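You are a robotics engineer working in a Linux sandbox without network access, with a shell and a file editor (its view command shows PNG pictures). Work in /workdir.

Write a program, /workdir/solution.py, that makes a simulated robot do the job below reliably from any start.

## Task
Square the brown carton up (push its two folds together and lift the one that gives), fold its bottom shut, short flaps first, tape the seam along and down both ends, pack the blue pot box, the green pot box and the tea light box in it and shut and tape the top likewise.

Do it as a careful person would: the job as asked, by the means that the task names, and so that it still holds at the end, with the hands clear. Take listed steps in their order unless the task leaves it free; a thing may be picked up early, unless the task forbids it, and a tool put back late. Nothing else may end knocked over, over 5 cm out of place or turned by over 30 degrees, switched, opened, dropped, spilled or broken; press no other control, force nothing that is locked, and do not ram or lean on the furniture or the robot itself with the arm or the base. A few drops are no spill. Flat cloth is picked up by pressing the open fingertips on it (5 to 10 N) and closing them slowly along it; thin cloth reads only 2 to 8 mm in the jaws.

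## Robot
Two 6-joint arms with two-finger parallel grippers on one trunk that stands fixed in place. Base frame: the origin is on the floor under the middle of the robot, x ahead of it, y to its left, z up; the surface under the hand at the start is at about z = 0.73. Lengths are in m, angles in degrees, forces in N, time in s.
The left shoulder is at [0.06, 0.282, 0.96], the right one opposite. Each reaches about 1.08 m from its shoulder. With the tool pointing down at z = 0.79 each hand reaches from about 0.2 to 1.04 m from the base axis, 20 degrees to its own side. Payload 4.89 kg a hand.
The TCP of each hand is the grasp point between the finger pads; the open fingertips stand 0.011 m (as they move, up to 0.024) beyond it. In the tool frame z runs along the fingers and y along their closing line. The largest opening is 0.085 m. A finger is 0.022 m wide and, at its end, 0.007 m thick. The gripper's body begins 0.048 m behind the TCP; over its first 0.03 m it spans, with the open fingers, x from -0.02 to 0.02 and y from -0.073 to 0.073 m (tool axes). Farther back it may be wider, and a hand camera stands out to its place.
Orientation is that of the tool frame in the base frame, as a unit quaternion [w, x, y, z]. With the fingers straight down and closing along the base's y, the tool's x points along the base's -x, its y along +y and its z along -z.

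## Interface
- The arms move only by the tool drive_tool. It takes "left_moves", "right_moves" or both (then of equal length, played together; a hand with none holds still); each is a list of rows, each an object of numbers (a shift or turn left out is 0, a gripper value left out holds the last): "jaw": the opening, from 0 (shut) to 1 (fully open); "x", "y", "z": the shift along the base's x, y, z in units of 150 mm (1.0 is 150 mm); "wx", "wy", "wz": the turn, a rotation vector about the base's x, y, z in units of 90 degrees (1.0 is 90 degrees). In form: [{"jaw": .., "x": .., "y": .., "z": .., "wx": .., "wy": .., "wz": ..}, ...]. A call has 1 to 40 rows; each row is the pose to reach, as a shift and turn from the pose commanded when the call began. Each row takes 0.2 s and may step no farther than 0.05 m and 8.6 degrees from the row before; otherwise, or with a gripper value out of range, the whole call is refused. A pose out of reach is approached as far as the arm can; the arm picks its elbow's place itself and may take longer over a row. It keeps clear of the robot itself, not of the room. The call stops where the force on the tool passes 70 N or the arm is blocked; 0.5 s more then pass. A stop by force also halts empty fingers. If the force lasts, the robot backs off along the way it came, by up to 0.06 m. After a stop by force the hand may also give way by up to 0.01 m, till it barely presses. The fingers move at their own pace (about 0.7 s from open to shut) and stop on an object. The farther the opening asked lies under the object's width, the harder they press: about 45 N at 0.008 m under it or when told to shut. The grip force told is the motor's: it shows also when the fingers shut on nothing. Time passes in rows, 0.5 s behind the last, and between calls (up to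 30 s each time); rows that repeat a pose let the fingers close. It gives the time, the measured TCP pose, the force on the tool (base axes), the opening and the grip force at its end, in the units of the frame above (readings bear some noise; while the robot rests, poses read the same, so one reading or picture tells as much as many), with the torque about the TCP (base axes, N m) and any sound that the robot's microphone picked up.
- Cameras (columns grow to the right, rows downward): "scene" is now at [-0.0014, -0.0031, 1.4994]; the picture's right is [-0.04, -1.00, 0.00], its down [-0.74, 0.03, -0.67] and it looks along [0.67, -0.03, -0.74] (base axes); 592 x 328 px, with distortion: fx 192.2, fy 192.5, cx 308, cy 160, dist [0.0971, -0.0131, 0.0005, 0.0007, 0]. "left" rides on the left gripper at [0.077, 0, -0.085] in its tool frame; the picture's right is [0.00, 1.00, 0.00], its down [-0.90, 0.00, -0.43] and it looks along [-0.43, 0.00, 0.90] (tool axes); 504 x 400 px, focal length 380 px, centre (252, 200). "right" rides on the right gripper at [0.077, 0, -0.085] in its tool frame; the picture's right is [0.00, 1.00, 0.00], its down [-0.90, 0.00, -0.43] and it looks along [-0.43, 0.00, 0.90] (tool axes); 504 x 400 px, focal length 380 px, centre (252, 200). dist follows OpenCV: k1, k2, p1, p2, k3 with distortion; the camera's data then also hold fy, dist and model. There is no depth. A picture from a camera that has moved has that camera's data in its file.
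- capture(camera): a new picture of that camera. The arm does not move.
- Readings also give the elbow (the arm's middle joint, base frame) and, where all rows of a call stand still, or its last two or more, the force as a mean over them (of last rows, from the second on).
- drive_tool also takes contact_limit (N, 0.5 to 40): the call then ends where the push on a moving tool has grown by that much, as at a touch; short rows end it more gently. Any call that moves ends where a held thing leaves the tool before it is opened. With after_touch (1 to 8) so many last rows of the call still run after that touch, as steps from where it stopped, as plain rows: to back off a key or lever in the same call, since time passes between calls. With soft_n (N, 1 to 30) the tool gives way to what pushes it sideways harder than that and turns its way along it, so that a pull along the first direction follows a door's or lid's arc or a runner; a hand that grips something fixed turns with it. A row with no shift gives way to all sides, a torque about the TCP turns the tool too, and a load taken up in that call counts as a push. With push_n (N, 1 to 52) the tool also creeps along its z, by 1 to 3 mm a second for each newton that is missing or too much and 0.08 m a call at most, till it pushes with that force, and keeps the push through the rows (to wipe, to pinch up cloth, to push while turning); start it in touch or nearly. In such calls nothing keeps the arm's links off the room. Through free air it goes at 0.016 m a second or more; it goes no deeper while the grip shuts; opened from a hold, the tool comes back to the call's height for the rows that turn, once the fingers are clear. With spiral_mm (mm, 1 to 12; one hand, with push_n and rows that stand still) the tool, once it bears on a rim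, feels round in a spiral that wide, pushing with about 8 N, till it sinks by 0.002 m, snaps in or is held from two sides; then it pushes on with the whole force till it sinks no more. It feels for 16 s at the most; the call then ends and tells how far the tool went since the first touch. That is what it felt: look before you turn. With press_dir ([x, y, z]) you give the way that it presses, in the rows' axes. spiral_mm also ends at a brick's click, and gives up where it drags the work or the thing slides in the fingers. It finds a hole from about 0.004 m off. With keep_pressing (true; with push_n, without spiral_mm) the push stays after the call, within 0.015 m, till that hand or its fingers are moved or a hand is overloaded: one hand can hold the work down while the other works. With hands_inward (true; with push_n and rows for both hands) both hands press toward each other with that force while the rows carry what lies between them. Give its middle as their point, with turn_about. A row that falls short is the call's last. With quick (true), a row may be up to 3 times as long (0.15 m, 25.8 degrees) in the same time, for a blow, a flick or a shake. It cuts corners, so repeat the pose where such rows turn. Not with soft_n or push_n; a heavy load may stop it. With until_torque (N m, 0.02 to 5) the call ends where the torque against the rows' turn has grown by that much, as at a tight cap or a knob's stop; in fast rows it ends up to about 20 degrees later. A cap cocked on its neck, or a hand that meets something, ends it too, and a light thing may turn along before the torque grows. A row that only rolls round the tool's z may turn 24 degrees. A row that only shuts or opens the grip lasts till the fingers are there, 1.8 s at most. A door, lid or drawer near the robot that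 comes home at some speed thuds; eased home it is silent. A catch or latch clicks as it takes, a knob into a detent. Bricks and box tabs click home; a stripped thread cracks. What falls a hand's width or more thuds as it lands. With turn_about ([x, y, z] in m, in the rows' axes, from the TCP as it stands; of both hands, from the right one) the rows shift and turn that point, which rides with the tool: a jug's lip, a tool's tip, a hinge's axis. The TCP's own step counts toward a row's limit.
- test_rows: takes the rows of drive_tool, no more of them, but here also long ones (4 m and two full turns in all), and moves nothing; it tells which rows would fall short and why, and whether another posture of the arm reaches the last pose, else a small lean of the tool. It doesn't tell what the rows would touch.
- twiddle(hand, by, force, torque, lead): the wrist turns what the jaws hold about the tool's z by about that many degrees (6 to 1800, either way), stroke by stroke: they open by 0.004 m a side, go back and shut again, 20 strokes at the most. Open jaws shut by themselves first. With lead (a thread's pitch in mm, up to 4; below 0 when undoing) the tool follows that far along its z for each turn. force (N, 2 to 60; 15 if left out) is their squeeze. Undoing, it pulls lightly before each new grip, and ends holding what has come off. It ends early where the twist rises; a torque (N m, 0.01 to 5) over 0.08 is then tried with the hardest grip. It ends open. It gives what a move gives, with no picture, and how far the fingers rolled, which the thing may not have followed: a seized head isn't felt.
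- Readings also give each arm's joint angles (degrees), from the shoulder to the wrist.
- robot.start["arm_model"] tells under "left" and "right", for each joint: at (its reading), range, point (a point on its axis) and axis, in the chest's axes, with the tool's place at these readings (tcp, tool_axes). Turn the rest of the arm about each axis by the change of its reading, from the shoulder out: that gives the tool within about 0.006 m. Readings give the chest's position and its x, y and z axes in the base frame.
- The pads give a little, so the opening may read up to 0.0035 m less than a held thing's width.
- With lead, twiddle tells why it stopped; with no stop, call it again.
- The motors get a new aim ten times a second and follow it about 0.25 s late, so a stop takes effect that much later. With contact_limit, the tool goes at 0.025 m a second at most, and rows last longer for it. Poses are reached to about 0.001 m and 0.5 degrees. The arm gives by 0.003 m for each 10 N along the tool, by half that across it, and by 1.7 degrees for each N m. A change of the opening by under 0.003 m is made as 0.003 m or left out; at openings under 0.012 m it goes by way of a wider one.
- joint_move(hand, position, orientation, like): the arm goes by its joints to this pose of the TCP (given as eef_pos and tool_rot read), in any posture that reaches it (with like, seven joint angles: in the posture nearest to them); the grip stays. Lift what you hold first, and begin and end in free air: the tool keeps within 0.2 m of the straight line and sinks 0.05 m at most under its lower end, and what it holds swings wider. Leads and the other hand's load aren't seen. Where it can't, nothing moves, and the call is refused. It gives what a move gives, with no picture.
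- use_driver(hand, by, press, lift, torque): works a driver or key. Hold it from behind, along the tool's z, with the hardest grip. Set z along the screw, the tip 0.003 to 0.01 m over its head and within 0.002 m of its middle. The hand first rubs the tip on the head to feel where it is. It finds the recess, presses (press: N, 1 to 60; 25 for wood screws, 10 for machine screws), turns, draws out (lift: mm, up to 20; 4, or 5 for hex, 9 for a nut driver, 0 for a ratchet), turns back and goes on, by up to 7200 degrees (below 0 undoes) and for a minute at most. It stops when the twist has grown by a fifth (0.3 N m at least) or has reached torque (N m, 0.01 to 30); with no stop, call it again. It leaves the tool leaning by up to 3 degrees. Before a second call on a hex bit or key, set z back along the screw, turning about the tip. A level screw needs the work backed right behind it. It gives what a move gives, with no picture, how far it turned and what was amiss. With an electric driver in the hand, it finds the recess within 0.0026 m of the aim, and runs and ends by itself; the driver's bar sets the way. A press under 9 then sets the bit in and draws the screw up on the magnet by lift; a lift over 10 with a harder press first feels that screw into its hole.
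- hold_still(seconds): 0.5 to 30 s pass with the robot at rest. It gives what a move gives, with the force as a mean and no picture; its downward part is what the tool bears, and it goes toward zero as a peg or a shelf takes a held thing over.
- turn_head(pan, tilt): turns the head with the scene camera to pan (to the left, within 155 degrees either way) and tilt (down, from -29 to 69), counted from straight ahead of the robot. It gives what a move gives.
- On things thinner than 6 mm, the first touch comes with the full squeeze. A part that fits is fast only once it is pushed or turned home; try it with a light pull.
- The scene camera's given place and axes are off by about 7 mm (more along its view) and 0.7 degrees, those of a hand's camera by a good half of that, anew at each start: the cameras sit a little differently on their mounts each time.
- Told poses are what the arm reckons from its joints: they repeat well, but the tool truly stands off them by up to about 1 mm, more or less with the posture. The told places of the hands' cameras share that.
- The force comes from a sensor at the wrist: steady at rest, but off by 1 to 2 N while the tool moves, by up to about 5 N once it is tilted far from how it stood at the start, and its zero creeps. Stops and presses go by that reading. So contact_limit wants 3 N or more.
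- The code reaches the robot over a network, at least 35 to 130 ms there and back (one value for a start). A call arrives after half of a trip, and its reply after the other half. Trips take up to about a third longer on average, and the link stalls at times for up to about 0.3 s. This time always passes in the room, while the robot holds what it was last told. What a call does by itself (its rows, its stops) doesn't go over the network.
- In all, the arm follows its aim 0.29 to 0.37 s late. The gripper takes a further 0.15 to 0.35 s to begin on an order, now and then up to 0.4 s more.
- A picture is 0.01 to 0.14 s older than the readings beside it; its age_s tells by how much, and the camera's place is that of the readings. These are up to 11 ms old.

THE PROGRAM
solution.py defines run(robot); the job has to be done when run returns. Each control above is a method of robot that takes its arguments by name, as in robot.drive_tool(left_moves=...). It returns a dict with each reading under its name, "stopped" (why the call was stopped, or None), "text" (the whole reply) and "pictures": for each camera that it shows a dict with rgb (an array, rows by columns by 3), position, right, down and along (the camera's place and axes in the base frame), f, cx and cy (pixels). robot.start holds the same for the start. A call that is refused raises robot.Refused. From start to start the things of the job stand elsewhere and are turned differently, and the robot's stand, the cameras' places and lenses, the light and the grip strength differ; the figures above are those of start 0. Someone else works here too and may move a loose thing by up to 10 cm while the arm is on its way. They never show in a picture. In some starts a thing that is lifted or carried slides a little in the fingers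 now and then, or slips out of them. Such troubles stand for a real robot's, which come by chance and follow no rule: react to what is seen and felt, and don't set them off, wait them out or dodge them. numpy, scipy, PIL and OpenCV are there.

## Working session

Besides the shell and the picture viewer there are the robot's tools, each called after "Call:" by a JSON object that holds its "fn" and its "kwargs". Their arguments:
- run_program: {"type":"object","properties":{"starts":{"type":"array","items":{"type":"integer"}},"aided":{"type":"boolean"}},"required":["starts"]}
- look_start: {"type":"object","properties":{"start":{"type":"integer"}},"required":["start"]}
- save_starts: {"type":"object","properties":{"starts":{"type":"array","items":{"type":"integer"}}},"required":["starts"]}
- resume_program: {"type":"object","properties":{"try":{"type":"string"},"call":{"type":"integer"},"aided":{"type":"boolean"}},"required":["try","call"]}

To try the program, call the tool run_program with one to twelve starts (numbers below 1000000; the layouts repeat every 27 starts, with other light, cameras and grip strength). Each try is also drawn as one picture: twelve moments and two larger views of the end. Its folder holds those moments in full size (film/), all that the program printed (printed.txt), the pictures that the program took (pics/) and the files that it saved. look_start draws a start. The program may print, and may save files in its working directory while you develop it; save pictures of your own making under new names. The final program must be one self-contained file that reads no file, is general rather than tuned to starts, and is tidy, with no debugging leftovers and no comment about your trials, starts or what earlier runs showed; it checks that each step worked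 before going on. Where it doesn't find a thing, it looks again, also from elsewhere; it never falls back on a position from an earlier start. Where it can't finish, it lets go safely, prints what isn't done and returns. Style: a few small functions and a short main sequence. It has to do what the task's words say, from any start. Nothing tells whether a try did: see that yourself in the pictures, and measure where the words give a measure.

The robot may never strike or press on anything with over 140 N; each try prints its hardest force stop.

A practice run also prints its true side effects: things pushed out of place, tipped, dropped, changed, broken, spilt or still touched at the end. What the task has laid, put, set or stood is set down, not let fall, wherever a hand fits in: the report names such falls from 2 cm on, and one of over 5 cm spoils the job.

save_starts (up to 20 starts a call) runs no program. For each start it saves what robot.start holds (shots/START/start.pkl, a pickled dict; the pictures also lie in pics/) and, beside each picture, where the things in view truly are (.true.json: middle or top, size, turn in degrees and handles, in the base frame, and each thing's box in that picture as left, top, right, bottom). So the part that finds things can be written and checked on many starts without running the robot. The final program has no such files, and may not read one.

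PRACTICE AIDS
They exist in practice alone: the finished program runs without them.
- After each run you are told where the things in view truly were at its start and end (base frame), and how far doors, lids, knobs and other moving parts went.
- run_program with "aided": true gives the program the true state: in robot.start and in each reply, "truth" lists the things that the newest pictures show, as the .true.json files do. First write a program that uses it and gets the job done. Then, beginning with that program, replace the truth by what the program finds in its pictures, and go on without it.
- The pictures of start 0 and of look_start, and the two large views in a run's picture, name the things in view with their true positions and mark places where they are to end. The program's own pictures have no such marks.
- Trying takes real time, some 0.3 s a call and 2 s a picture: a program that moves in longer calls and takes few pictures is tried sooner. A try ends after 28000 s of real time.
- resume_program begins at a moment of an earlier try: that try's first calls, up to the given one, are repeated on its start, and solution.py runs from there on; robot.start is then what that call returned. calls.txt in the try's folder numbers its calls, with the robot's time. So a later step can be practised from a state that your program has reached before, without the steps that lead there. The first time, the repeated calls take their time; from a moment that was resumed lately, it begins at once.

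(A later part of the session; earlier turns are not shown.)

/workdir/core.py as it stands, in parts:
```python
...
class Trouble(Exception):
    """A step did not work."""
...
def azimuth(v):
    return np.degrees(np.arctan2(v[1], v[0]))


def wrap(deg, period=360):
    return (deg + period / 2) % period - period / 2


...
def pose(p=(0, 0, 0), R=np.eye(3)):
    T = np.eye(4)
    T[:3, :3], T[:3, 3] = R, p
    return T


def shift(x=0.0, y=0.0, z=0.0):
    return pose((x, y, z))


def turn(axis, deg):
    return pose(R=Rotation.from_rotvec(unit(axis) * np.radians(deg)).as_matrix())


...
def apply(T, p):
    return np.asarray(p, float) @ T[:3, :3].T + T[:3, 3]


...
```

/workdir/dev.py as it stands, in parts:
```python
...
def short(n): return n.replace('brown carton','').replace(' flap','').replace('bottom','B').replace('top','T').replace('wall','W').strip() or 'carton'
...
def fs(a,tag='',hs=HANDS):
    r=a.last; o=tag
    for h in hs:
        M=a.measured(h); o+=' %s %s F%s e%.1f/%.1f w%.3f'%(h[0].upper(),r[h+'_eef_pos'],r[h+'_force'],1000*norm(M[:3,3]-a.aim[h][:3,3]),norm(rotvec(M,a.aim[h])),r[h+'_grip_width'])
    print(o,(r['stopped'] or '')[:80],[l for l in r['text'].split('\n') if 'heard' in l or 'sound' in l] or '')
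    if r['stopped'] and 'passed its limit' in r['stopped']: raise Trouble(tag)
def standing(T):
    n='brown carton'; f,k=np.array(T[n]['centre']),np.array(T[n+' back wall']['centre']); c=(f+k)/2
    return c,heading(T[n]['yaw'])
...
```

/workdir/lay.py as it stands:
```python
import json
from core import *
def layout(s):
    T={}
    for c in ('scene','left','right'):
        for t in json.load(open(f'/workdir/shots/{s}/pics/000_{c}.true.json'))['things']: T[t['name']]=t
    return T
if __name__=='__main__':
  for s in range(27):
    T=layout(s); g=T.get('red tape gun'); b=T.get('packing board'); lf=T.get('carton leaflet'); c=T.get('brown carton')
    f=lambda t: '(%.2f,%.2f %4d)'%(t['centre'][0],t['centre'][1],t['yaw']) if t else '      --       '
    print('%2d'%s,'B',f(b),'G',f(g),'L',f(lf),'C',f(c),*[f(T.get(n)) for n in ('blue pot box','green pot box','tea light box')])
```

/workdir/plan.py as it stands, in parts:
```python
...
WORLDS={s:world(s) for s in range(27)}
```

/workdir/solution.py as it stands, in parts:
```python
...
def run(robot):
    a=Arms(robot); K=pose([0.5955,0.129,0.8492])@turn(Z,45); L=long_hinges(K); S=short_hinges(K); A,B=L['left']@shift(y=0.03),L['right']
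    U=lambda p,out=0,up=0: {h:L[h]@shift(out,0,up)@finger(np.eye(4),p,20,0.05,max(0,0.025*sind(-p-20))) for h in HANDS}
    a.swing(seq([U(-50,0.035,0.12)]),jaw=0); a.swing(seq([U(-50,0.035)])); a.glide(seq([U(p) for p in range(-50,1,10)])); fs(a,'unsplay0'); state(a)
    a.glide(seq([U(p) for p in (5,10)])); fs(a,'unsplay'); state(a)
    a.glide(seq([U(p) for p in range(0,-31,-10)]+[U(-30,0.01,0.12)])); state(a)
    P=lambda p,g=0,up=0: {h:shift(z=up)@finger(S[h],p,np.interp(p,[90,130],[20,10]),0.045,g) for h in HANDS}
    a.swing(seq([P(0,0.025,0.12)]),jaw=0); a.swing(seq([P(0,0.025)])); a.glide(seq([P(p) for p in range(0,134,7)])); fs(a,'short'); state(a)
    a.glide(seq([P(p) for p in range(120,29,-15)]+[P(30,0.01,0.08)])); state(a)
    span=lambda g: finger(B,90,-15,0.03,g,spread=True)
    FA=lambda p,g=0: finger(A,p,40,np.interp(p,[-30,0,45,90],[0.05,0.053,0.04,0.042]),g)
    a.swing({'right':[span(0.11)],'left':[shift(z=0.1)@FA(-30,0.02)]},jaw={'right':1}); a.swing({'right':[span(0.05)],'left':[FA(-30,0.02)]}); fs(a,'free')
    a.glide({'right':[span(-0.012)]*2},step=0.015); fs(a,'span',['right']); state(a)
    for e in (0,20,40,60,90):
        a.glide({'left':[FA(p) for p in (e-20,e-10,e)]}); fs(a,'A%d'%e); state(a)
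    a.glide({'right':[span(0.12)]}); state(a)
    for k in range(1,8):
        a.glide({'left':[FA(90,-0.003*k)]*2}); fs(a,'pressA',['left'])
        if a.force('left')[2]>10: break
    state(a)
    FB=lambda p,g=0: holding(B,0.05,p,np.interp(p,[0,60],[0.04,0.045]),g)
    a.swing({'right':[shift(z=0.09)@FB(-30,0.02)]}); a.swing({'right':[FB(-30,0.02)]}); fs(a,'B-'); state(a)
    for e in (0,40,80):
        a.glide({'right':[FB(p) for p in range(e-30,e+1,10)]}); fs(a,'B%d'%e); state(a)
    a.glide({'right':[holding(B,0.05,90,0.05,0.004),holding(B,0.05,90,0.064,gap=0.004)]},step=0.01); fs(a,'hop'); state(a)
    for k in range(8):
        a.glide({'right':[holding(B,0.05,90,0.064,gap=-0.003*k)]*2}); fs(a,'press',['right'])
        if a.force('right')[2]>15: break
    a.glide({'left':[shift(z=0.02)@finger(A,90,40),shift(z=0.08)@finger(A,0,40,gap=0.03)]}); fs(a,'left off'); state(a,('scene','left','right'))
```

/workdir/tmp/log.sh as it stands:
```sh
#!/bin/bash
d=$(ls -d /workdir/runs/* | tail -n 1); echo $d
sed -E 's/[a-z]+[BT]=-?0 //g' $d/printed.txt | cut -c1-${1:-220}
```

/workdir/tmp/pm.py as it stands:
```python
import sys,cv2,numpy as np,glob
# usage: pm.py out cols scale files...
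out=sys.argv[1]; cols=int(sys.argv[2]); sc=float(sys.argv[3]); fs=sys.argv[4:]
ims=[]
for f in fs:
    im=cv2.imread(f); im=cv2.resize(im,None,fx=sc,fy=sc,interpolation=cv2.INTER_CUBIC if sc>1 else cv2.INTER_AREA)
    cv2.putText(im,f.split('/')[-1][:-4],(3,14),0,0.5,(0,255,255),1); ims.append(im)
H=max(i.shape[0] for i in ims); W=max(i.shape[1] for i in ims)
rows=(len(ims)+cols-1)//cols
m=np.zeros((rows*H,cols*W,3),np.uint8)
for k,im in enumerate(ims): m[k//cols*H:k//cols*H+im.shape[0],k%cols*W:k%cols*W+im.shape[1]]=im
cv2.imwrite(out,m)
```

```bash
cd /workdir && bash tmp/log.sh 260 | head -26 | sed -E 's/[a-z]+[BW]=9[01] //g'
```

```text
/workdir/runs/031_start4
unsplay0 L [0.5303, 0.1939, 0.9177] F[-1.1, 1.5, -1.2] e0.6/0.3 w0.000 R [0.6607, 0.0633, 0.9183] F[1.9, -1.1, -1.8] e0.6/0.2 w0.000  
 | | ([0.646, 0.078, 0.795], -135.0, 90) 
unsplay L [0.5551, 0.1696, 0.9151] F[-1.4, 1.7, 0.5] e0.4/0.5 w0.000 R [0.6362, 0.0879, 0.9149] F[2.7, -1.6, 0.1] e0.4/0.2 w0.000  
 | backT=34 frontT=35 | ([0.647, 0.078, 0.794], -135.0, 90) 
 | backT=6 frontT=6 | ([0.647, 0.078, 0.794], -135.0, 90) 
short L [0.6804, 0.2155, 0.9126] F[3.4, 3.2, -1.4] e0.0/0.0 w0.000 R [0.5124, 0.0479, 0.9104] F[-3.3, -2.8, 1.2] e0.0/0.0 w0.000 stopped in row 7 (right hand): the force on the tool passed its limit at 86 N (t 
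 | backT=6 frontT=6 leftT=3 rightT=3 | ([0.648, 0.082, 0.795], -135.0, 90) 
 | backT=6 frontT=6 leftT=3 rightT=3 | ([0.65, 0.082, 0.795], -135.0, 90) 
free L [0.4759, 0.2058, 0.8913] F[3.9, 0.8, 2.4] e1.7/0.7 w0.000 R [0.6216, 0.1028, 0.914] F[-0.2, -0.5, 2.2] e1.3/0.6 w0.085  
span R [0.6274, 0.1046, 0.881] F[2.9, -9.1, 51.5] e30.9/6.3 w0.087  
 | backT=-38 frontT=5 rightT=3 | ([0.626, 0.25, 0.794], -66.0, 90) 
A0 L [0.5059, 0.1757, 0.9179] F[1.4, -0.2, 0.8] e1.3/0.5 w0.000 R [0.6274, 0.105, 0.881] F[2.7, -7.9, 51.3] e30.9/6.3 w0.087  
 | backT=-10 frontT=5 rightT=3 | ([0.626, 0.25, 0.794], -66.0, 90) 
A20 L [0.5195, 0.162, 0.912] F[1.0, -0.2, 0.7] e0.9/0.5 w0.000 R [0.6273, 0.1051, 0.8812] F[2.5, -6.9, 51.3] e31.1/6.3 w0.087  
 | backT=-7 frontT=5 rightT=3 | ([0.625, 0.251, 0.794], -66.0, 90) 
A40 L [0.5291, 0.1527, 0.9063] F[-2.9, 4.2, 17.7] e7.0/0.3 w0.000 R [0.6272, 0.1052, 0.8813] F[3.2, -6.1, 51.0] e31.2/6.3 w0.087  
 | backT=-10 frontT=5 rightT=3 | ([0.625, 0.251, 0.794], -66.0, 90) 
A60 L [0.5326, 0.1506, 0.9062] F[-13.8, 18.8, 43.0] e18.4/0.8 w0.000 R [0.6274, 0.1049, 0.8813] F[5.4, -7.6, 50.2] e31.2/6.2 w0.087  
 | backT=-6 frontT=5 rightT=3 | ([0.624, 0.25, 0.794], -65.0, 90) 
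A90 L [0.5375, 0.1493, 0.9062] F[1.5, -0.7, 5.0] e0.0/0.0 w0.000 R [0.6291, 0.1043, 0.8807] F[-2.9, -2.3, 4.2] e0.0/0.0 w0.086 stopped in row 3 (left hand): the force on the tool passed its limit at 82 N (th 
 | backT=-3 frontT=5 | ([0.623, 0.25, 0.794], -64.0, 90) 
 | backT=-3 frontT=5 | ([0.623, 0.25, 0.794], -64.0, 90) 
pressA L [0.5395, 0.147, 0.9065] F[1.6, -1.4, 4.6] e0.0/0.0 w0.000 stopped in row 3 (left hand): the force on the tool passed its limit at 86 N (th 
pressA L [0.5406, 0.1456, 0.9065] F[0.4, 0.9, 6.2] e0.0/0.0 w0.000 stopped in row 3 (left hand): the force on the tool passed its limit at 94 N (th 
pressA L [0.5418, 0.1446, 0.9066] F[0.3, 1.0, 6.8] e0.0/0.0 w0.000 stopped in row 3 (left hand): the force on the tool passed its limit at 95 N (th 
```

```bash
cd /workdir
python3 - <<'E'
s=open('solution.py').read()
s=s.replace("range(10,36,5)","(5,10)").replace("range(20,-21,-10)]+[U(-20,0.01,0.12)]","range(0,-31,-10)]+[U(-30,0.01,0.12)]")
open('solution.py','w').write(s)
d=open('dev.py').read()
d=d.replace("def standing(T):","    if r['stopped'] and 'passed its limit' in r['stopped']: raise Trouble(tag)\ndef standing(T):")
open('dev.py','w').write(d)
E
```

```text
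(no output)
```

Call:
{"fn": "resume_program", "kwargs": {"try": "runs/029_start4", "call": 274, "aided": true}}

```text
start 4: the program ran to its end; ended at 472 s after 53 calls; force stops 0; side effects: carton back top is still touched; carton front top is still touched; picture: runs/032_start4/film.png
truly, at the start (base frame, m): brown carton middle [0.624, 0.172, 0.744], turned -131.0 degrees; blue pot box middle [0.505, -0.244, 0.763], turned -149.0 degrees; brown carton inside top [0.59, 0.202, 0.815], turned -131.0 degrees; green pot box middle [0.302, 0.008, 0.763], turned 87.0 degrees; tea light box middle [0.371, -0.048, 0.76], turned 59.0 degrees; brown carton right top flap middle [0.575, -0.01, 0.746], turned to -0.0 degrees (shut 90.0, open 0.0); brown carton back top flap middle [0.597, 0.01, 0.753], turned to 0.0 degrees (shut 90.0, open 0.0); brown carton left bottom flap middle [0.581, 0.249, 0.75], turned to 0.0 degrees (shut 90.0, open 0.0); brown carton right wall middle [0.512, 0.044, 0.746], turned to 2.0 degrees (shut 90.0, open 0.0); brown carton front bottom flap middle [0.559, 0.229, 0.744], turned to 0.0 degrees (shut 90.0, open 0.0); brown carton back wall middle [0.532, 0.067, 0.753], turned to 178.0 degrees (shut 90.0, open 0.0); brown carton left wall middle [0.644, 0.195, 0.75], turned to 2.0 degrees (shut 90.0, open 0.0); red tape gun middle [0.843, 0.333, 0.771], turned -50.0 degrees; carton leaflet middle [0.842, -0.158, 0.863], turned -138.0 degrees; brown carton left top flap middle [0.706, 0.141, 0.75], turned to 0.0 degrees (shut 90.0, open 0.0); brown carton back bottom flap middle [0.467, 0.123, 0.753], turned to 0.0 degrees (shut 90.0, open 0.0)
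truly, at the end (base frame, m): brown carton middle [0.648, 0.078, 0.794], turned -135.0 degrees; tea light box middle [0.615, 0.15, 0.767], turned -43.0 degrees; brown carton left top flap middle [0.644, 0.175, 0.841], turned to 90.0 degrees (shut 90.0, open 0.0); brown carton front top flap middle [0.623, 0.103, 0.845], turned to 90.3 degrees (shut 90.0, open 0.0); brown carton back top flap middle [0.571, 0.154, 0.845], turned to 90.3 degrees (shut 90.0, open 0.0); brown carton left wall middle [0.669, 0.2, 0.794], turned to 89.6 degrees (shut 90.0, open 0.0); brown carton back wall middle [0.546, 0.179, 0.794], turned to 90.4 degrees (shut 90.0, open 0.0); brown carton right top flap middle [0.55, 0.082, 0.841], turned to 90.0 degrees (shut 90.0, open 0.0); packing board middle [0.631, 0.116, 0.736], turned -135.0 degrees; brown carton back bottom flap middle [0.571, 0.154, 0.744], turned to 90.3 degrees (shut 90.0, open 0.0); brown carton right wall middle [0.525, 0.056, 0.794], turned to 89.6 degrees (shut 90.0, open 0.0); red tape gun middle [0.843, 0.331, 0.771], turned -50.0 degrees; kiln stack board middle [0.725, 0.025, 0.579], turned -135.0 degrees; carton leaflet middle [0.842, -0.158, 0.863], turned -138.0 degrees; centrepiece board middle [0.725, 0.025, 0.441], turned -135.0 degrees
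truly, parts that move: brown carton right top flap turns from 90 (shut) to 0 (open) degrees: -0 at the start, -0 to 125.6 on the way, 90 at the end; brown carton back top flap turns from 90 (shut) to 0 (open) degrees: 0 at the start, -47.1 to 90.3 on the way, 90.3 at the end; brown carton left bottom flap turns from 90 (shut) to 0 (open) degrees: 0 at the start, 0 to 91.4 on the way, 89.9 at the end; brown carton right wall turns from 90 (shut) to 0 (open) degrees: 2 at the start, 2 to 89.6 on the way, 89.6 at the end; brown carton front bottom flap turns from 90 (shut) to 0 (open) degrees: 0 at the start, 0 to 0 on the way, 0 at the end; brown carton back wall turns from 90 (shut) to 0 (open) degrees: 178 at the start, 90.4 to 178 on the way, 90.4 at the end; brown carton left wall turns from 90 (shut) to 0 (open) degrees: 2 at the start, 2 to 89.6 on the way, 89.6 at the end; brown carton left top flap turns from 90 (shut) to 0 (open) degrees: 0 at the start, -1 to 124.5 on the way, 90 at the end
773] F[-2.0, 2.3, 6.7] e3.2/0.3 w0.000 R [0.6212, 0.1025, 0.8513] F[1.6, -0.5, 3.8] e0.9/0.3 w0.085  
 | backT=82 backW=90 frontT=-9 leftB=90 leftT=95 leftW=90 rightB=90 rightT=96 rightW=90 | ([0.647, 0.078, 0.794], -135.0, 90) 
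 | backT=82 backW=90 frontT=-9 leftB=90 leftT=89 leftW=90 rightB=90 rightT=89 rightW=90 | ([0.647, 0.078, 0.794], -135.0, 90) 
pressA L [0.5433, 0.1395, 0.8749] F[-0.2, 2.6, 7.3] e3.4/0.3 w0.000  
pressA L [0.5434, 0.1393, 0.8724] F[0.3, 2.3, 10.3] e3.8/0.5 w0.000  
 | backT=90 backW=90 frontT=-9 leftB=90 leftT=90 leftW=90 rightB=90 rightT=90 rightW=90 | ([0.648, 0.078, 0.794], -135.0, 90) 
B- L [0.5435, 0.139, 0.8723] F[0.7, 1.2, 10.6] e3.7/0.6 w0.000 R [0.7273, 0.0645, 0.8643] F[-0.5, 0.1, -1.1] e0.2/0.3 w0.085  
 | backT=90 backW=90 frontT=-9 leftB=90 leftT=90 leftW=90 rightB=90 rightT=90 rightW=90 | ([0.648, 0.078, 0.794], -135.0, 90) 
B0 L [0.5435, 0.139, 0.8723] F[0.7, 0.8, 10.4] e3.7/0.6 w0.000 R [0.7037, 0.0878, 0.8943] F[0.3, -1.1, -2.8] e0.7/0.2 w0.085  
 | backT=90 backW=90 leftB=90 leftT=90 leftW=90 rightB=90 rightT=90 rightW=90 | ([0.648, 0.078, 0.794], -135.0, 90) 
B40 L [0.5435, 0.1389, 0.8723] F[0.4, 1.3, 10.5] e3.7/0.6 w0.000 R [0.6741, 0.1177, 0.8998] F[2.3, -2.1, -0.7] e1.4/0.1 w0.085  
 | backT=90 backW=90 frontT=38 leftB=90 leftT=90 leftW=90 rightB=90 rightT=90 rightW=90 | ([0.648, 0.078, 0.794], -135.0, 90) 
B80 L [0.5434, 0.139, 0.8723] F[0.7, 1.1, 10.6] e3.7/0.6 w0.000 R [0.6537, 0.137, 0.8757] F[1.1, -3.6, 2.3] e2.3/0.3 w0.086  
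 | backT=90 backW=90 frontT=73 leftB=90 leftT=90 leftW=90 rightB=90 rightT=90 rightW=90 | ([0.648, 0.078, 0.794], -135.0, 90) 
hop L [0.5434, 0.139, 0.8723] F[0.8, 1.5, 9.8] e3.7/0.6 w0.000 R [0.638, 0.1542, 0.8707] F[0.5, -0.2, 2.5] e2.1/0.3 w0.086  
 | backT=90 backW=90 frontT=79 leftB=90 leftT=90 leftW=90 rightB=90 rightT=90 rightW=90 | ([0.648, 0.078, 0.794], -135.0, 90) 
press R [0.6376, 0.1542, 0.8679] F[-1.2, 1.2, 4.2] e3.3/0.5 w0.086  
press R [0.6381, 0.1546, 0.8647] F[-1.6, 1.9, 4.4] e3.1/0.6 w0.086  
press R [0.6379, 0.1548, 0.8624] F[-0.3, 0.6, 5.3] e3.9/0.5 w0.086  
press R [0.6378, 0.1549, 0.8618] F[-0.8, 0.5, 10.5] e6.2/0.3 w0.086  
press R [0.6378, 0.1549, 0.8616] F[-1.8, 0.4, 15.6] e9.0/0.4 w0.086  
left off L [0.4836, 0.1977, 0.9861] F[1.4, -0.5, 0.1] e0.6/0.5 w0.000 R [0.6379, 0.1549, 0.8616] F[-1.7, -0.1, 16.2] e9.0/0.4 w0.086  
 | backB=90 backT=90 backW=90 frontT=90 leftB=90 leftT=90 leftW=90 rightB=90 rightT=90 rightW=90 | ([0.648, 0.078, 0.794], -135.0, 90)
```

```bash
cd /workdir && bash tmp/log.sh 260 | head -26 | sed -E 's/[a-z]+[BW]=9[01] //g'
```

```text
/workdir/runs/032_start4
unsplay0 L [0.5299, 0.1936, 0.9177] F[-1.2, 1.6, -1.1] e0.9/0.2 w0.000 R [0.6611, 0.0633, 0.9185] F[2.0, -1.5, -2.1] e0.8/0.2 w0.000  
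 | frontT=-2 | ([0.647, 0.078, 0.797], -135.0, 91) 
unsplay L [0.5362, 0.1866, 0.9198] F[-1.2, 1.2, -0.5] e1.2/0.3 w0.000 R [0.6538, 0.0705, 0.92] F[2.0, -0.9, -1.4] e0.4/0.1 w0.000  
 | backT=9 frontT=10 | ([0.647, 0.078, 0.794], -135.0, 90) 
 | backT=-10 frontT=-8 | ([0.647, 0.078, 0.794], -135.0, 90) 
short L [0.6397, 0.1731, 0.8458] F[-0.3, 0.2, 4.5] e2.4/0.3 w0.000 R [0.5515, 0.0847, 0.8457] F[0.2, 0.3, 5.1] e2.3/0.2 w0.000  
 | backT=-10 frontT=-9 leftT=124 rightT=126 | ([0.647, 0.079, 0.794], -135.0, 90) 
 | backT=-10 frontT=-9 leftT=64 rightT=64 | ([0.647, 0.079, 0.794], -135.0, 90) 
free L [0.4749, 0.2073, 0.8904] F[1.1, -0.9, 0.4] e0.5/0.4 w0.000 R [0.6216, 0.1022, 0.912] F[0.2, -0.3, 1.4] e0.9/0.3 w0.085  
span R [0.6212, 0.1027, 0.8516] F[1.1, -0.1, 4.5] e1.1/0.3 w0.085  
 | backT=-10 frontT=-9 leftT=95 rightT=95 | ([0.647, 0.079, 0.794], -135.0, 90) 
A0 L [0.5048, 0.1768, 0.9173] F[0.6, 0.6, 0.0] e0.7/0.2 w0.000 R [0.6212, 0.1027, 0.8514] F[1.0, -0.1, 4.4] e0.9/0.3 w0.085  
 | frontT=-9 leftT=95 rightT=95 | ([0.647, 0.079, 0.794], -135.0, 90) 
A20 L [0.5182, 0.1633, 0.9117] F[0.2, 0.8, 1.9] e1.3/0.4 w0.000 R [0.6212, 0.1027, 0.8514] F[1.1, -0.1, 4.3] e0.9/0.3 w0.085  
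 | backT=18 frontT=-9 leftT=95 rightT=95 | ([0.647, 0.079, 0.794], -135.0, 90) 
A40 L [0.5292, 0.153, 0.9004] F[0.5, 0.7, 4.0] e1.4/0.5 w0.000 R [0.6212, 0.1026, 0.8513] F[1.2, 0.0, 4.2] e0.9/0.3 w0.085  
 | backT=38 frontT=-9 leftT=95 rightT=96 | ([0.647, 0.079, 0.794], -135.0, 90) 
A60 L [0.5361, 0.146, 0.8913] F[-3.1, 2.3, 5.9] e2.5/0.3 w0.000 R [0.6212, 0.1025, 0.8513] F[1.2, -0.3, 4.4] e0.9/0.3 w0.085  
 | backT=52 frontT=-9 leftT=95 rightT=96 | ([0.647, 0.079, 0.794], -135.0, 90) 
A90 L [0.5426, 0.1401, 0.8773] F[-2.0, 2.3, 6.7] e3.2/0.3 w0.000 R [0.6212, 0.1025, 0.8513] F[1.6, -0.5, 3.8] e0.9/0.3 w0.085  
 | backT=82 frontT=-9 leftT=95 rightT=96 | ([0.647, 0.078, 0.794], -135.0, 90) 
 | backT=82 frontT=-9 leftT=89 rightT=89 | ([0.647, 0.078, 0.794], -135.0, 90) 
pressA L [0.5433, 0.1395, 0.8749] F[-0.2, 2.6, 7.3] e3.4/0.3 w0.000  
pressA L [0.5434, 0.1393, 0.8724] F[0.3, 2.3, 10.3] e3.8/0.5 w0.000  
 | backT=90 frontT=-9 leftT=90 rightT=90 | ([0.648, 0.078, 0.794], -135.0, 90) 
```

```bash
cd /workdir
ls runs/032_start4 runs/025_start4; tail -5 runs/032_start4/calls.txt; for r in 022 023 025 026 028 029; do echo == $r; cat runs/${r}_start4/solution.py 2>/dev/null; done
```

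```text
runs/025_start4:
calls.txt
film
film.png
pics
printed.txt
solution.py

runs/032_start4:
calls.txt
film
film.png
pics
printed.txt
solution.py
323 469.8 s drive_tool
324 471.7 s drive_tool
325 471.7 s capture
326 471.8 s capture
327 471.8 s capture
== 022
import sys; sys.path.insert(0,'/workdir')
from dev import *
def run(robot):
    a=Arms(robot)
    top=np.array([0.593,0.129,0.9175]); t=heading(32); l=np.cross(Z,t); G=grip_in_gun(46,-0.065,0.002)
    def g(s,u,e=70,k=0): return gun_at(top+t*s+Z*u+l*k,t,e)@G
    a.swing({'left':[g(0.25,0.06,70,0.22),g(0,0.05,70,0.11),g(-0.15,0.05,70,0.02)]}); fs(a,'via'); a.glide({'left':[g(-0.15,-0.055)]}); a.wait(['left']); fs(a,'ready')
    T=state(a,('scene','left')); print(T.get('red tape gun'),(g(-0.15,-0.055)@inv(G))[:3,3])
    F0=a.force('left')
    for s in np.arange(-0.125,-0.095,0.003):
        a.glide({'left':[g(s,-0.055)]*3},step=0.01); d=a.force('left')-F0; print('%.3f %.1f %.1f %.1f'%(s,d@t,d@l,d[2]),a.last['stopped'],a.force('right'))
        if d@t<-6: break
    state(a,('scene','left'))
    for u in (-0.04,-0.025,-0.01):
        a.glide({'left':[g(s,u)]*3},step=0.005); d=a.force('left')-F0; print('u %.3f %.1f %.1f %.1f'%(u,d@t,d@l,d[2]),a.last['stopped'],a.force('right'))
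    T=state(a,('scene','left','right')); print([k for k in T if 'carton' not in k])
== 023
import sys; sys.path.insert(0,'/workdir')
from dev import *
def run(robot):
    a=Arms(robot)
    top=np.array([0.593,0.129,0.9175]); t=heading(32); l=np.cross(Z,t); G=grip_in_gun(46,-0.065,0.002)
    def g(s,u,e=70,k=0): return gun_at(top+t*s+Z*u+l*k,t,e)@G
    a.aim['left']=g(-0.107,-0.01)
    F0=np.array([0.8,-0.9,-3.9])
    def go(s,u,e=70):
        a.glide({'left':[g(s,u,e)]*3},step=0.005); d=a.force('left')-F0; print('s %.3f u %.3f F %.1f %.1f %.1f'%(s,u,d@t,d@l,d[2]),a.last['stopped'],a.force('right'))
    for s,u in ((-0.106,0),(-0.103,0.006),(-0.098,0.010),(-0.09,0.011),(-0.08,0.010),(-0.065,0.009),(-0.04,0.009)): go(s,u)
    T=state(a,('scene',)); print([k for k in T if 'carton' not in k])
    a.glide({'right':[holder(top,t,0.06,up=0.05),holder(top,t,0.06,side=0.1,up=0.1)]}); fs(a,'off'); state(a)
    V=viewing(top-0.1*t,l+0.8*t-0.8*Z,0.3,-Z)
    print(joints('right',V))
    a.swing({'right':[V]}); fs(a,'view'); T=state(a,('scene','right')); print([k for k in T if 'carton' not in k])
== 025
import sys; sys.path.insert(0,'/workdir')
from dev import *
def run(robot):
    a=Arms(robot)
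    top=np.array([0.593,0.129,0.9175]); t=heading(32); l=np.cross(Z,t); G=grip_in_gun(46,-0.065,0.002)
    def g(s,u,e=70,k=0): return gun_at(top+t*s+Z*u+l*k,t,e)@G
    a.aim['left']=g(-0.04,0.009)
    F0=np.array([0.8,-0.9,-3.9])
    def go(s,u,e=70,step=0.01):
        a.glide({'left':[g(s,u,e)]*3},step=step,deg=4); d=a.force('left')-F0; m=apply(a.measured('left')@inv(G),ROLLER)-top
        print('s %.3f u %.3f e %d F %.1f %.1f %.1f  at %.4f %.4f %.4f'%(s,u,e,d@t,d@l,d[2],m@t,m@l,m[2]),a.last['stopped'] or '',a.force('right'),[x for x in a.last['text'].split('\n') if 'heard' in x or 'sound' in x])
        return d
    def gun():
        gn=tru(robot.capture(camera='left')).get('red tape gun'); print('   gun in tool',apply(inv(a.measured('left')),gn['centre']),'handle',apply(inv(a.measured('left')),gn['handles'][0]),a.width('left'))
    print(apply(inv(G),[0,0,0])); gun(); go(-0.04,0.009); print(a.last['text'][-600:]); print([k for k in a.last if 'left' not in k and 'right' not in k])
    for s,u,e in ((-0.02,0.007,70),(0,0.007,75),(0.02,0.008,82),(0.04,0.009,90),(0.055,0.010,100),(0.07,0.011,110),(0.085,0.011,120)): go(s,u,e)
    gun()
    a.swing({'right':[holder(top,t,-0.06,side=0.03,up=0.07)]}); a.glide({'right':[holder(top,t,-0.06,up=0.004)]},step=0.015)
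    for k in range(8):
        a.glide({'right':[holder(top,t,-0.06,up=-0.003*k)]*2})
        if a.force('right')[2]>15: break
    fs(a,'hold'); state(a)
    for s,u,e in ((0.095,0.011,125),(0.105,0.011,130),(0.115,0.008,135),(0.122,0.002,140),(0.124,-0.008,145)): d0=go(s,u,e)
    gun()
    for s in np.arange(0.122,0.10,-0.002):
        if (go(s,-0.008,145)-d0)@t>5: break
    for u in (-0.02,-0.04,-0.058): go(s,u,145)
    gun()
    for e in range(141,104,-4):
        go(s,-0.058,e)
        if 'snap' in a.last['text']: break
    gun(); go(s+0.04,-0.058,e); go(s+0.05,0.03,e); state(a)
== 026
import sys; sys.path.insert(0,'/workdir')
from dev import *
def seq(Hs): return {h:[H[h] for H in Hs] for h in HANDS}
def run(robot):
    a=Arms(robot)
    top=np.array([0.594,0.130,0.9175]); t=heading(32); l=np.cross(Z,t); G=grip_in_gun(46,-0.065,0.002)
    P=pose([0.843,0.333,0.771])@turn(Z,-49.5)@G
    a.glide({'right':[holder(top,t,-0.06,up=0.05),holder(top,t,-0.06,up=0.1,side=0.1)]}); state(a)
    a.swing({'left':[shift(z=0.25)@P]}); a.swing({'left':[shift(z=0.02)@P]}); a.wait(['left']); F0=a.force('left')
    for z in np.arange(0.006,-0.01,-0.002):
        a.glide({'left':[shift(z=z)@P]*3}); print('put %.3f'%z,a.force('left')-F0,a.last['left_wrist_torque'])
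        if (a.force('left')-F0)[2]>4: break
    a.wait(['left'],5,0.6); a.glide({'left':[P@shift(z=-0.08)]}); fs(a,'off'); print(state(a,('left',)).get('red tape gun'))
    a.swing({'left':[shift(z=0.2)@P@shift(z=-0.08),viewing(top+0.1*t,-t*0.6-Z-l*0.3,0.3,-t)]}); state(a,('left','scene'))
    def tip(c,psi0,psi1,t0,h0,h1):
        F=lambda z,psi: pose([c[0],c[1],0.742+z])@turn(Z,psi)
        a.swing(seq([clamp(F(h0+0.15,psi0),0.1035,t0,25,-0.04)]),jaw=0.5); a.glide(seq([clamp(F(h0,psi0),0.1035,t0,25,-0.025),clamp(F(h0,psi0),0.1035,t0,25,-0.006)]*1)); a.wait(HANDS)
        F0=a.force('left')-a.force('right'); state(a)
        for d in np.arange(-0.002,0.012,0.002):
            a.glide(seq([clamp(F(h0,psi0),0.1035,t0,25,d)]*2)); f=(a.force('left')-a.force('right')-F0)@heading(psi0)/2; print('clamp %.3f %.1f'%(d,f))
            if f>10: break
        a.glide(seq([clamp(F(0.125,psi0),0.1035,t0,25,d)]),step=0.02); fs(a,'up'); state(a)
        a.glide(seq([clamp(F(0.125,psi0+(psi1-psi0)*k),0.1035,t0+90*k,25,d) for k in np.linspace(0,1,14)[1:]])); fs(a,'turned'); state(a)
        for z in (h1+0.006,h1+0.003,h1,h1-0.002):
            a.glide(seq([clamp(F(z,psi1),0.1035,t0+90,25,d)]*2),step=0.02); fs(a,'down')
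        a.glide(seq([clamp(F(h1,psi1),0.1035,t0+90,25,-0.025),clamp(F(h1+0.15,psi1),0.1035,t0+90,25,-0.04)]),step=0.02); T=state(a); print(standing(T) if 'brown carton back wall' in T else '')
    tip(top,32,45,-45,0.0875,0.0735)
    tip(top,45,45,-60,0.0735,0.0875)
== 028
import sys; sys.path.insert(0,'/workdir')
from dev import *
def seq(Hs): return {h:[H[h] for H in Hs] for h in HANDS}
def run(robot):
    a=Arms(robot)
    c=np.array([0.594,0.130,0.9175])
    F=lambda z,psi: pose([c[0],c[1],0.742+z])@turn(Z,psi)
    def tip(psi0,psi1,t0,h0,h1,was):
        a.glide(seq([clamp(F(h0,psi0),0.1035,t,25,-0.03) for t in np.linspace(was,t0,10)]+[clamp(F(h0,psi0),0.1035,t0,25,-0.006)]*2))
        F0=a.force('left')-a.force('right'); state(a)
        for d in np.arange(-0.002,0.012,0.002):
            a.glide(seq([clamp(F(h0,psi0),0.1035,t0,25,d)]*2)); f=(a.force('left')-a.force('right')-F0)@heading(psi0)/2; print('clamp %.3f %.1f'%(d,f))
            if f>10: break
        a.glide(seq([clamp(F(0.125,psi0),0.1035,t0,25,d)]),step=0.02); fs(a,'up'); state(a)
        a.glide(seq([clamp(F(0.125,psi0+(psi1-psi0)*k),0.1035,t0+90*k,25,d) for k in np.linspace(0,1,14)[1:]])); fs(a,'turned'); state(a)
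        for z in (h1+0.006,h1+0.003,h1,h1-0.002):
            a.glide(seq([clamp(F(z,psi1),0.1035,t0+90,25,d)]*2),step=0.02); fs(a,'down')
        a.glide(seq([clamp(F(h1,psi1),0.1035,t0+90,25,-0.03)]),step=0.02); T=state(a); print(standing(T) if 'brown carton back wall' in T else '')
    a.swing(seq([clamp(F(0.24,32),0.1035,-10,25,-0.05)]),jaw=0.5); a.swing(seq([clamp(F(0.0875,32),0.1035,-10,25,-0.035)]))
    tip(32,48,-38,0.0875,0.0735,-10)
    tip(48,45,-60,0.0735,0.0875,52)
    a.glide(seq([clamp(F(0.0875,45),0.1035,0,25,-0.035),clamp(F(0.26,45),0.1035,0,25,-0.06)])); state(a,('scene','left','right'))
== 029
import sys; sys.path.insert(0,'/workdir')
from dev import *
def run(robot):
    a=Arms(robot); K=pose([0.594,0.13,0.8492])@turn(Z,45); L=long_hinges(K)
    P=lambda p,g=0,up=0: {h:shift(z=up)@on_flap(L[h],p,20,face=-1,gap=g) for h in HANDS}
    a.swing(seq([P(0,0.016,0.09)]),jaw=0); a.swing(seq([P(0,0.016,0.05)])); a.glide(seq([P(0,0.016)])); fs(a,'in'); state(a)
    for e in (-40,-70,-100):
        a.glide(seq([P(p) for p in range(e+30,e-1,-10)])); fs(a,'splay %d'%e); state(a)
    a.glide(seq([P(p) for p in range(-90,-19,10)]+[P(-20,0,0.12)])); T=state(a)
    a.swing({'left':[K@shift(0.2,0.25,0.2)@pointing(-Z,Y)]})
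    for name,size,u,v,off in (('blue pot box',(0.054,0.042),-0.03,-0.031,0),('green pot box',(0.054,0.042),-0.03,0.031,0),('tea light box',(0.042,0.036),0.033,-0.029,0.029)):
        b={'blue pot box':([0.505,-0.244],-149),'green pot box':([0.302,0.008],87),'tea light box':([0.369,-0.05],59)}[name]
        yaw=b[1]+(180 if abs(wrap(b[1]-180))>90 else 0)
        Pk=pose([*b[0],0.742+size[1]+0.005])@turn(Z,yaw)@shift(x=-off)@pointing(-Z,X)
        a.swing({'right':[pose([*a.aim['right'][:2,3],1.0],a.aim['right'][:3,:3]),shift(z=0.2)@Pk]},jaw=(size[0]+0.02)/0.085); a.swing({'right':[shift(z=0.04)@Pk]}); robot.capture(camera='right')
        a.glide({'right':[Pk]*2},step=0.015); F0=a.force('right'); a.wait(['right'],6,(size[0]-0.003)/0.085); fs(a,'grip',['right']); print(a.last['right_grip_force'])
        a.glide({'right':[shift(z=0.03)@Pk,shift(z=0.21)@Pk]+[shift(z=0.21)@Pk]*3}); print('weight',a.force('right')-F0); state(a,('right',))
        Q=K@shift(u,v,0.7495+size[1]+0.005-0.8492)@pointing(-Z,-np.sign(v)*Y)
        a.swing({'right':[shift(z=0.2)@Q]}); a.swing({'right':[shift(z=0.18)@Q]*2}); robot.capture(camera='right'); F0=a.force('right')
        for z in (0.13,0.1,0.07,0.04,0.012,0.008,0.005,0.002,0,-0.002,-0.004,-0.006):
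            a.glide({'right':[shift(z=z)@Q]*3},step=0.012); d=a.force('right')-F0; print(z,d@K[:3,:3],a.last['stopped'] or '',end=' ')
            if d[2]>4: break
        print(); a.wait(['right'],4,(size[0]+0.007)/0.085); a.glide({'right':[shift(z=0.03)@Q,shift(z=0.2)@Q]},step=0.02); T=state(a,('scene','right'))
        print(name,[(apply(inv(K),T[n]['centre']),T[n]['yaw'],T[n]['tilt']) for n in T if 'box' in n])
```

```bash
cd /workdir && mkdir -p src && python3 - <<'E'
import sys; sys.path.insert(0,'/workdir')
from plan import *
for s in range(27):
    B,leaf=WORLDS[s]; T=layout(s); r=inv(B)@leaf
    def rel(n):
        t=T.get(n)
        if not t: return '        --        '
        p=apply(inv(B),t['centre']); return '(%5.2f %5.2f %4d)'%(p[0],p[1],wrap(t['yaw']-azimuth(B[:3,0])))
    c=T.get('brown carton'); C=pose(c['centre'])@turn(Z,c['yaw'])@shift(0.07) if c else None
    p=apply(inv(B),C[:3,3]) if c else [0,0]
    print('%2d B(%.2f %.2f %4d) L(%5.2f %5.2f %3d) C(%5.2f %5.2f %3d)'%(s,*B[:2,3],azimuth(B[:3,0]),*r[:2,3],azimuth(r[:3,0]),p[0],p[1],wrap(c['yaw']-azimuth(B[:3,0])) if c else 0),*[rel(n) for n in ('red tape gun','blue pot box','green pot box','tea light box')], c and c['centre'][2])
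print(layout(0)['brown carton'], layout(0)['carton leaflet'],layout(0)['red tape gun'])
E
```

```text
 0 B(0.78 0.11 -135) L( 0.06  0.31   0) C( 0.00  0.00   0)         --         ( 0.18  0.02   53) ( 0.36 -0.04 -144) ( 0.27 -0.11   84) None
 1 B(0.42 0.47  -89) L( 0.11  0.34   3) C( 0.00  0.00   0) (-0.30 -0.00   85) ( 0.29 -0.05  101) ( 0.37  0.00  -28) ( 0.36 -0.16 -175) None
 2 B(0.68 0.01 -135) L( 0.11  0.36   3) C(-0.00 -0.01   0) (-0.30 -0.00   85) ( 0.38 -0.13   62) ( 0.39  0.17 -143) ( 0.32  0.02 -170) 0.744
 3 B(0.66 0.15 -135) L(-0.02  0.34 -13) C( 0.00  0.00   0)         --         ( 0.27  0.01  169) ( 0.23  0.10 -111) ( 0.27 -0.13  -58) None
 4 B(0.63 0.12 -135) L( 0.04  0.34  -2) C( 0.04 -0.04   4) (-0.30 -0.00   85) ( 0.34  0.17  -14) ( 0.31 -0.16 -138) ( 0.30 -0.07 -166) 0.744
 5 B(0.64 0.11 -135) L( 0.06  0.34  -4) C( 0.00  0.00   0) (-0.30 -0.00   85) ( 0.26  0.18  -33) ( 0.35  0.02  154) ( 0.28 -0.11  -18) None
 6 B(0.63 0.06 -135) L( 0.06  0.31   0) C( 0.00  0.00   0)         --         ( 0.24  0.02   64) ( 0.39  0.07 -170) ( 0.36 -0.15  166) None
 7 B(0.64 0.12 -134) L( 0.04  0.30  -2) C( 0.02 -0.00 -20) (-0.30  0.00   85) ( 0.38  0.07  -45) ( 0.30 -0.03  -15) ( 0.32 -0.12  156) 0.744
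 8 B(0.64 0.10 -134) L( 0.06  0.32   0) C( 0.00 -0.01   0)         --         ( 0.34  0.14 -139) ( 0.35 -0.08   91) ( 0.24 -0.18 -167) 0.744
 9 B(0.66 0.15 -134) L( 0.06  0.31   0) C( 0.00  0.00   0)         --         ( 0.24  0.04  169) ( 0.22  0.14 -160) ( 0.25 -0.03   -7) None
10 B(0.72 0.21 -133) L( 0.08  0.34 -11) C( 0.00  0.00   0)         --         ( 0.35  0.18   23) ( 0.26 -0.15  -11) ( 0.34 -0.06  -10) None
11 B(0.72 0.19 -134) L( 0.06  0.31   0) C( 0.04 -0.08   4)         --         ( 0.27 -0.06  133) ( 0.39  0.04  -65) ( 0.31 -0.17  152) 0.744
12 B(0.77 0.12 -135) L( 0.10  0.35 -13) C( 0.00  0.00   0)         --         ( 0.27  0.15   78) ( 0.23 -0.16 -134) ( 0.37 -0.10  -66) None
13 B(0.62 0.12 -134) L( 0.06  0.31   0) C( 0.00 -0.01   0) (-0.30 -0.00   85) ( 0.32 -0.16   84) ( 0.26  0.15  112) ( 0.36 -0.01   48) 0.744
14 B(0.65 0.06 -136) L( 0.06  0.31   0) C(-0.01 -0.03  24) (-0.30 -0.00   85) ( 0.36  0.02 -121) ( 0.30 -0.18  175) ( 0.30 -0.05    1) 0.744
15 B(0.69 0.12 -136) L( 0.02  0.35  -7) C( 0.00  0.00   0)         --         ( 0.32  0.16  171) ( 0.23  0.09 -132) ( 0.36 -0.03   24) None
16 B(0.71 0.11 -134) L( 0.02  0.34   5) C( 0.00  0.00   0)         --         ( 0.35  0.03 -128) ( 0.39  0.14 -153) ( 0.25 -0.11 -147) None
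17 B(0.76 0.06 -135) L( 0.06  0.31   0) C( 0.00  0.00   0)         --         ( 0.22  0.11  173) ( 0.35  0.08  144) ( 0.25 -0.13  -85) None
18 B(0.62 0.13 -135) L( 0.10  0.38   2) C( 0.00  0.00   0)         --         ( 0.27  0.00  -84) ( 0.39  0.09  101) ( 0.32 -0.11  109) None
19 B(0.64 0.06 -133) L( 0.14  0.34   0) C(-0.03 -0.06   9) (-0.30 -0.00   85) ( 0.19  0.05  154) ( 0.38 -0.04   96) ( 0.25 -0.12  156) 0.744
20 B(0.65 0.05 -134) L( 0.02  0.32   8) C( 0.00 -0.01   0) (-0.30  0.00   85) ( 0.22  0.11  -25) ( 0.37 -0.12 -167) ( 0.25 -0.16  147) 0.744
21 B(0.63 0.05 -138) L( 0.08  0.31   0) C( 0.00 -0.01   0)         --         ( 0.25 -0.09  166) ( 0.25 -0.01  155) ( 0.38 -0.00  -90) 0.744
22 B(0.69 0.18 -138) L( 0.11  0.38   3) C( 0.00  0.00   0)         --         ( 0.27  0.13  133) ( 0.39  0.11  -76) ( 0.25 -0.02   20) None
23 B(0.63 0.06 -137) L( 0.07  0.38  -8) C( 0.00 -0.01   0)         --         ( 0.26  0.08   76) ( 0.22 -0.14  -48) ( 0.37 -0.08  114) 0.744
24 B(0.66 0.08 -134) L( 0.11  0.33 -12) C(-0.00 -0.01   0) (-0.30 -0.00   85) ( 0.28  0.13  163) ( 0.37  0.10  -97) ( 0.28 -0.16 -165) 0.744
25 B(0.67 0.07 -135) L( 0.05  0.31  -4) C(-0.07 -0.02  80)         --         ( 0.21  0.14   98) ( 0.39  0.13  -61) ( 0.31 -0.01   57) 0.744
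26 B(0.71 0.03 -135) L( 0.09  0.32  -6) C( 0.00  0.00   0)         --         ( 0.34  0.13 -153) ( 0.22 -0.10   28) ( 0.37 -0.04   54) NoneTraceback (most recent call last):
  File "<stdin>", line 12, in <module>
KeyError: 'brown carton'
```

```bash
cd /workdir && python3 - <<'E'
import sys; sys.path.insert(0,'/workdir')
from plan import *
for k,v in layout(4).items(): print(k,v)
for s in range(27): print(s,[short(k).replace(' ','') for k in layout(s) if 'brown' in k])
E
python3 tmp/pm.py tmp/m.png 3 0.9 shots/{0,1,3,6,12,25}/pics/000_scene.png shots/{0,1,3,6,12,25}/pics/000_left.png
```

```text
brown carton {'name': 'brown carton', 'centre': [0.624, 0.172, 0.744], 'size': [0.2, 0.101, 0.004], 'yaw': -131.0, 'tilt': 0, 'foot_top_z': [0.742, 0.745]}
blue pot box {'name': 'blue pot box', 'centre': [0.505, -0.244, 0.763], 'size': [0.054, 0.054, 0.042], 'yaw': -149.0, 'tilt': 0, 'foot_top_z': [0.742, 0.784], 'box': [45, 24, 162, 130]}
brown carton inside {'name': 'brown carton inside', 'top': [0.59, 0.202, 0.815], 'size': [0.188, 0.128], 'yaw': -131.0}
green pot box {'name': 'green pot box', 'centre': [0.302, 0.008, 0.763], 'size': [0.054, 0.054, 0.042], 'yaw': 87.0, 'tilt': 0, 'foot_top_z': [0.742, 0.784]}
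tea light box {'name': 'tea light box', 'centre': [0.371, -0.048, 0.76], 'size': [0.12, 0.042, 0.036], 'yaw': 59.0, 'tilt': 0, 'foot_top_z': [0.742, 0.778]}
brown carton right top flap {'name': 'brown carton right top flap', 'centre': [0.575, -0.01, 0.746], 'handles': [[0.595, -0.028, 0.746]], 'moves': 'turns', 'axis': [-0.65, -0.76, 0.03], 'pivot': [0.548, 0.013, 0.746], 'now': -0.0, 'shut_open': [90.0, 0.0], 'box': [307, 77, 364, 138]}
brown carton back top flap {'name': 'brown carton back top flap', 'centre': [0.597, 0.01, 0.753], 'handles': [[0.618, -0.008, 0.753]], 'moves': 'turns', 'axis': [0.65, 0.76, 0.0], 'pivot': [0.57, 0.034, 0.753], 'now': 0.0, 'shut_open': [90.0, 0.0], 'box': [305, 78, 504, 265]}
brown carton left bottom flap {'name': 'brown carton left bottom flap', 'centre': [0.581, 0.249, 0.75], 'handles': [[0.546, 0.25, 0.751]], 'moves': 'turns', 'axis': [-0.65, -0.76, 0.03], 'pivot': [0.608, 0.226, 0.75], 'now': 0.0, 'shut_open': [90.0, 0.0]}
brown carton right wall {'name': 'brown carton right wall', 'centre': [0.512, 0.044, 0.746], 'moves': 'turns', 'axis': [-0.76, 0.65, 0.0], 'pivot': [0.558, 0.097, 0.745], 'now': 2.0, 'shut_open': [90.0, 0.0], 'box': [366, 0, 432, 69]}
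brown carton front bottom flap {'name': 'brown carton front bottom flap', 'centre': [0.559, 0.229, 0.744], 'handles': [[0.559, 0.271, 0.744]], 'moves': 'turns', 'axis': [0.65, 0.76, 0.0], 'pivot': [0.585, 0.206, 0.744], 'now': 0.0, 'shut_open': [90.0, 0.0]}
brown carton back wall {'name': 'brown carton back wall', 'centre': [0.532, 0.067, 0.753], 'moves': 'turns', 'axis': [-0.76, 0.65, 0.0], 'pivot': [0.467, -0.009, 0.751], 'now': 178.0, 'shut_open': [90.0, 0.0], 'box': [363, 0, 504, 216]}
brown carton left wall {'name': 'brown carton left wall', 'centre': [0.644, 0.195, 0.75], 'moves': 'turns', 'axis': [-0.76, 0.65, 0.0], 'pivot': [0.598, 0.142, 0.751], 'now': 2.0, 'shut_open': [90.0, 0.0]}
red tape gun {'name': 'red tape gun', 'centre': [0.843, 0.333, 0.771], 'size': [0.307, 0.125, 0.058], 'yaw': -50.0, 'tilt': 0, 'foot_top_z': [0.742, 0.8], 'handles': [[0.769, 0.393, 0.771]]}
carton leaflet {'name': 'carton leaflet', 'centre': [0.842, -0.158, 0.863], 'size': [0.42, 0.193, 0.265], 'yaw': -138.0, 'tilt': 0, 'foot_top_z': [0.73, 0.995], 'box': [40, 197, 378, 400]}
brown carton left top flap {'name': 'brown carton left top flap', 'centre': [0.706, 0.141, 0.75], 'handles': [[0.726, 0.123, 0.75]], 'moves': 'turns', 'axis': [0.65, 0.76, -0.03], 'pivot': [0.679, 0.165, 0.75], 'now': 0.0, 'shut_open': [90.0, 0.0], 'box': [450, 223, 504, 312]}
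brown carton back bottom flap {'name': 'brown carton back bottom flap', 'centre': [0.467, 0.123, 0.753], 'handles': [[0.425, 0.117, 0.753]], 'moves': 'turns', 'axis': [-0.65, -0.76, 0.0], 'pivot': [0.494, 0.1, 0.753], 'now': 0.0, 'shut_open': [90.0, 0.0]}
0 ['inside', 'backB', 'rightB', 'frontB', 'leftB', 'backW', 'rightW', 'rightT', 'leftW', 'backT']
1 ['inside', 'leftT', 'leftW', 'frontT', 'leftB', 'backT', 'backW', 'backB']
2 ['carton', 'inside', 'leftB', 'frontB', 'leftW', 'backB', 'leftT', 'backW', 'backT']
3 ['inside', 'rightT', 'backT', 'frontB', 'leftB', 'backB', 'rightW', 'backW', 'rightB', 'leftW', 'frontT']
4 ['carton', 'inside', 'rightT', 'backT', 'leftB', 'rightW', 'frontB', 'backW', 'leftW', 'leftT', 'backB']
5 ['inside', 'leftB', 'frontB', 'backB', 'rightT', 'backT', 'leftW', 'rightW', 'backW', 'frontT']
6 ['inside', 'frontB', 'backB', 'leftB', 'rightB', 'leftW', 'backW', 'rightT', 'rightW', 'backT', 'leftT', 'frontT']
7 ['carton', 'inside', 'backT', 'leftB', 'frontB', 'backB', 'leftW', 'backW', 'frontT', 'leftT']
8 ['carton', 'inside', 'rightT', 'backT', 'leftB', 'backW', 'frontB', 'backB', 'frontT', 'leftW', 'leftT']
9 ['inside', 'leftB', 'frontB', 'rightT', 'backB', 'backT', 'leftW', 'rightW', 'backW', 'rightB', 'leftT', 'frontT']
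10 ['inside', 'rightT', 'backT', 'frontB', 'backB', 'leftB', 'rightW', 'rightB', 'backW', 'leftW']
11 ['carton', 'inside', 'rightT', 'leftB', 'backT', 'rightW', 'frontB', 'backW', 'leftW', 'rightB', 'backB', 'leftT']
12 ['inside', 'backB', 'rightT', 'frontB', 'leftB', 'rightW', 'backT', 'rightB', 'backW', 'leftW']
13 ['carton', 'inside', 'leftB', 'frontB', 'leftW', 'backB', 'leftT', 'frontT', 'backW', 'rightW', 'rightT']
14 ['carton', 'inside', 'leftW', 'leftB', 'leftT', 'frontB', 'frontT', 'rightW', 'rightT', 'backW', 'backT']
15 ['inside', 'leftB', 'frontB', 'backB', 'rightT', 'backT', 'leftW', 'rightW', 'backW', 'leftT', 'frontT']
16 ['inside', 'backB', 'frontB', 'leftB', 'backW', 'leftW', 'rightW', 'rightT', 'backT', 'leftT', 'frontT']
17 ['inside', 'rightW', 'leftB', 'frontB', 'rightT', 'backB', 'rightB', 'backW', 'backT', 'leftW']
18 ['inside', 'rightT', 'backT', 'rightW', 'leftB', 'frontB', 'backW', 'backB', 'leftW', 'rightB', 'frontT']
19 ['carton', 'inside', 'rightT', 'backT', 'leftB', 'rightW', 'backW', 'leftW', 'frontB', 'leftT']
20 ['carton', 'inside', 'leftB', 'frontB', 'leftW', 'backB', 'backW', 'leftT', 'frontT', 'backT']
21 ['carton', 'inside', 'leftB', 'frontB', 'leftW', 'backB', 'rightT', 'rightB', 'backT', 'backW', 'rightW']
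22 ['inside', 'rightT', 'backT', 'backB', 'rightW', 'frontB', 'leftB', 'backW', 'leftW', 'frontT', 'leftT']
23 ['carton', 'inside', 'rightT', 'backT', 'rightW', 'backW', 'leftB', 'frontB', 'backB', 'leftW', 'frontT']
24 ['carton', 'inside', 'leftB', 'frontB', 'leftW', 'leftT', 'frontT', 'backB', 'backW', 'backT']
25 ['carton', 'inside', 'leftB', 'leftW', 'frontB', 'leftT', 'frontT', 'backB', 'backW', 'rightB', 'backT']
26 ['inside', 'backB', 'frontB', 'leftB', 'backW', 'backT', 'leftW']
```

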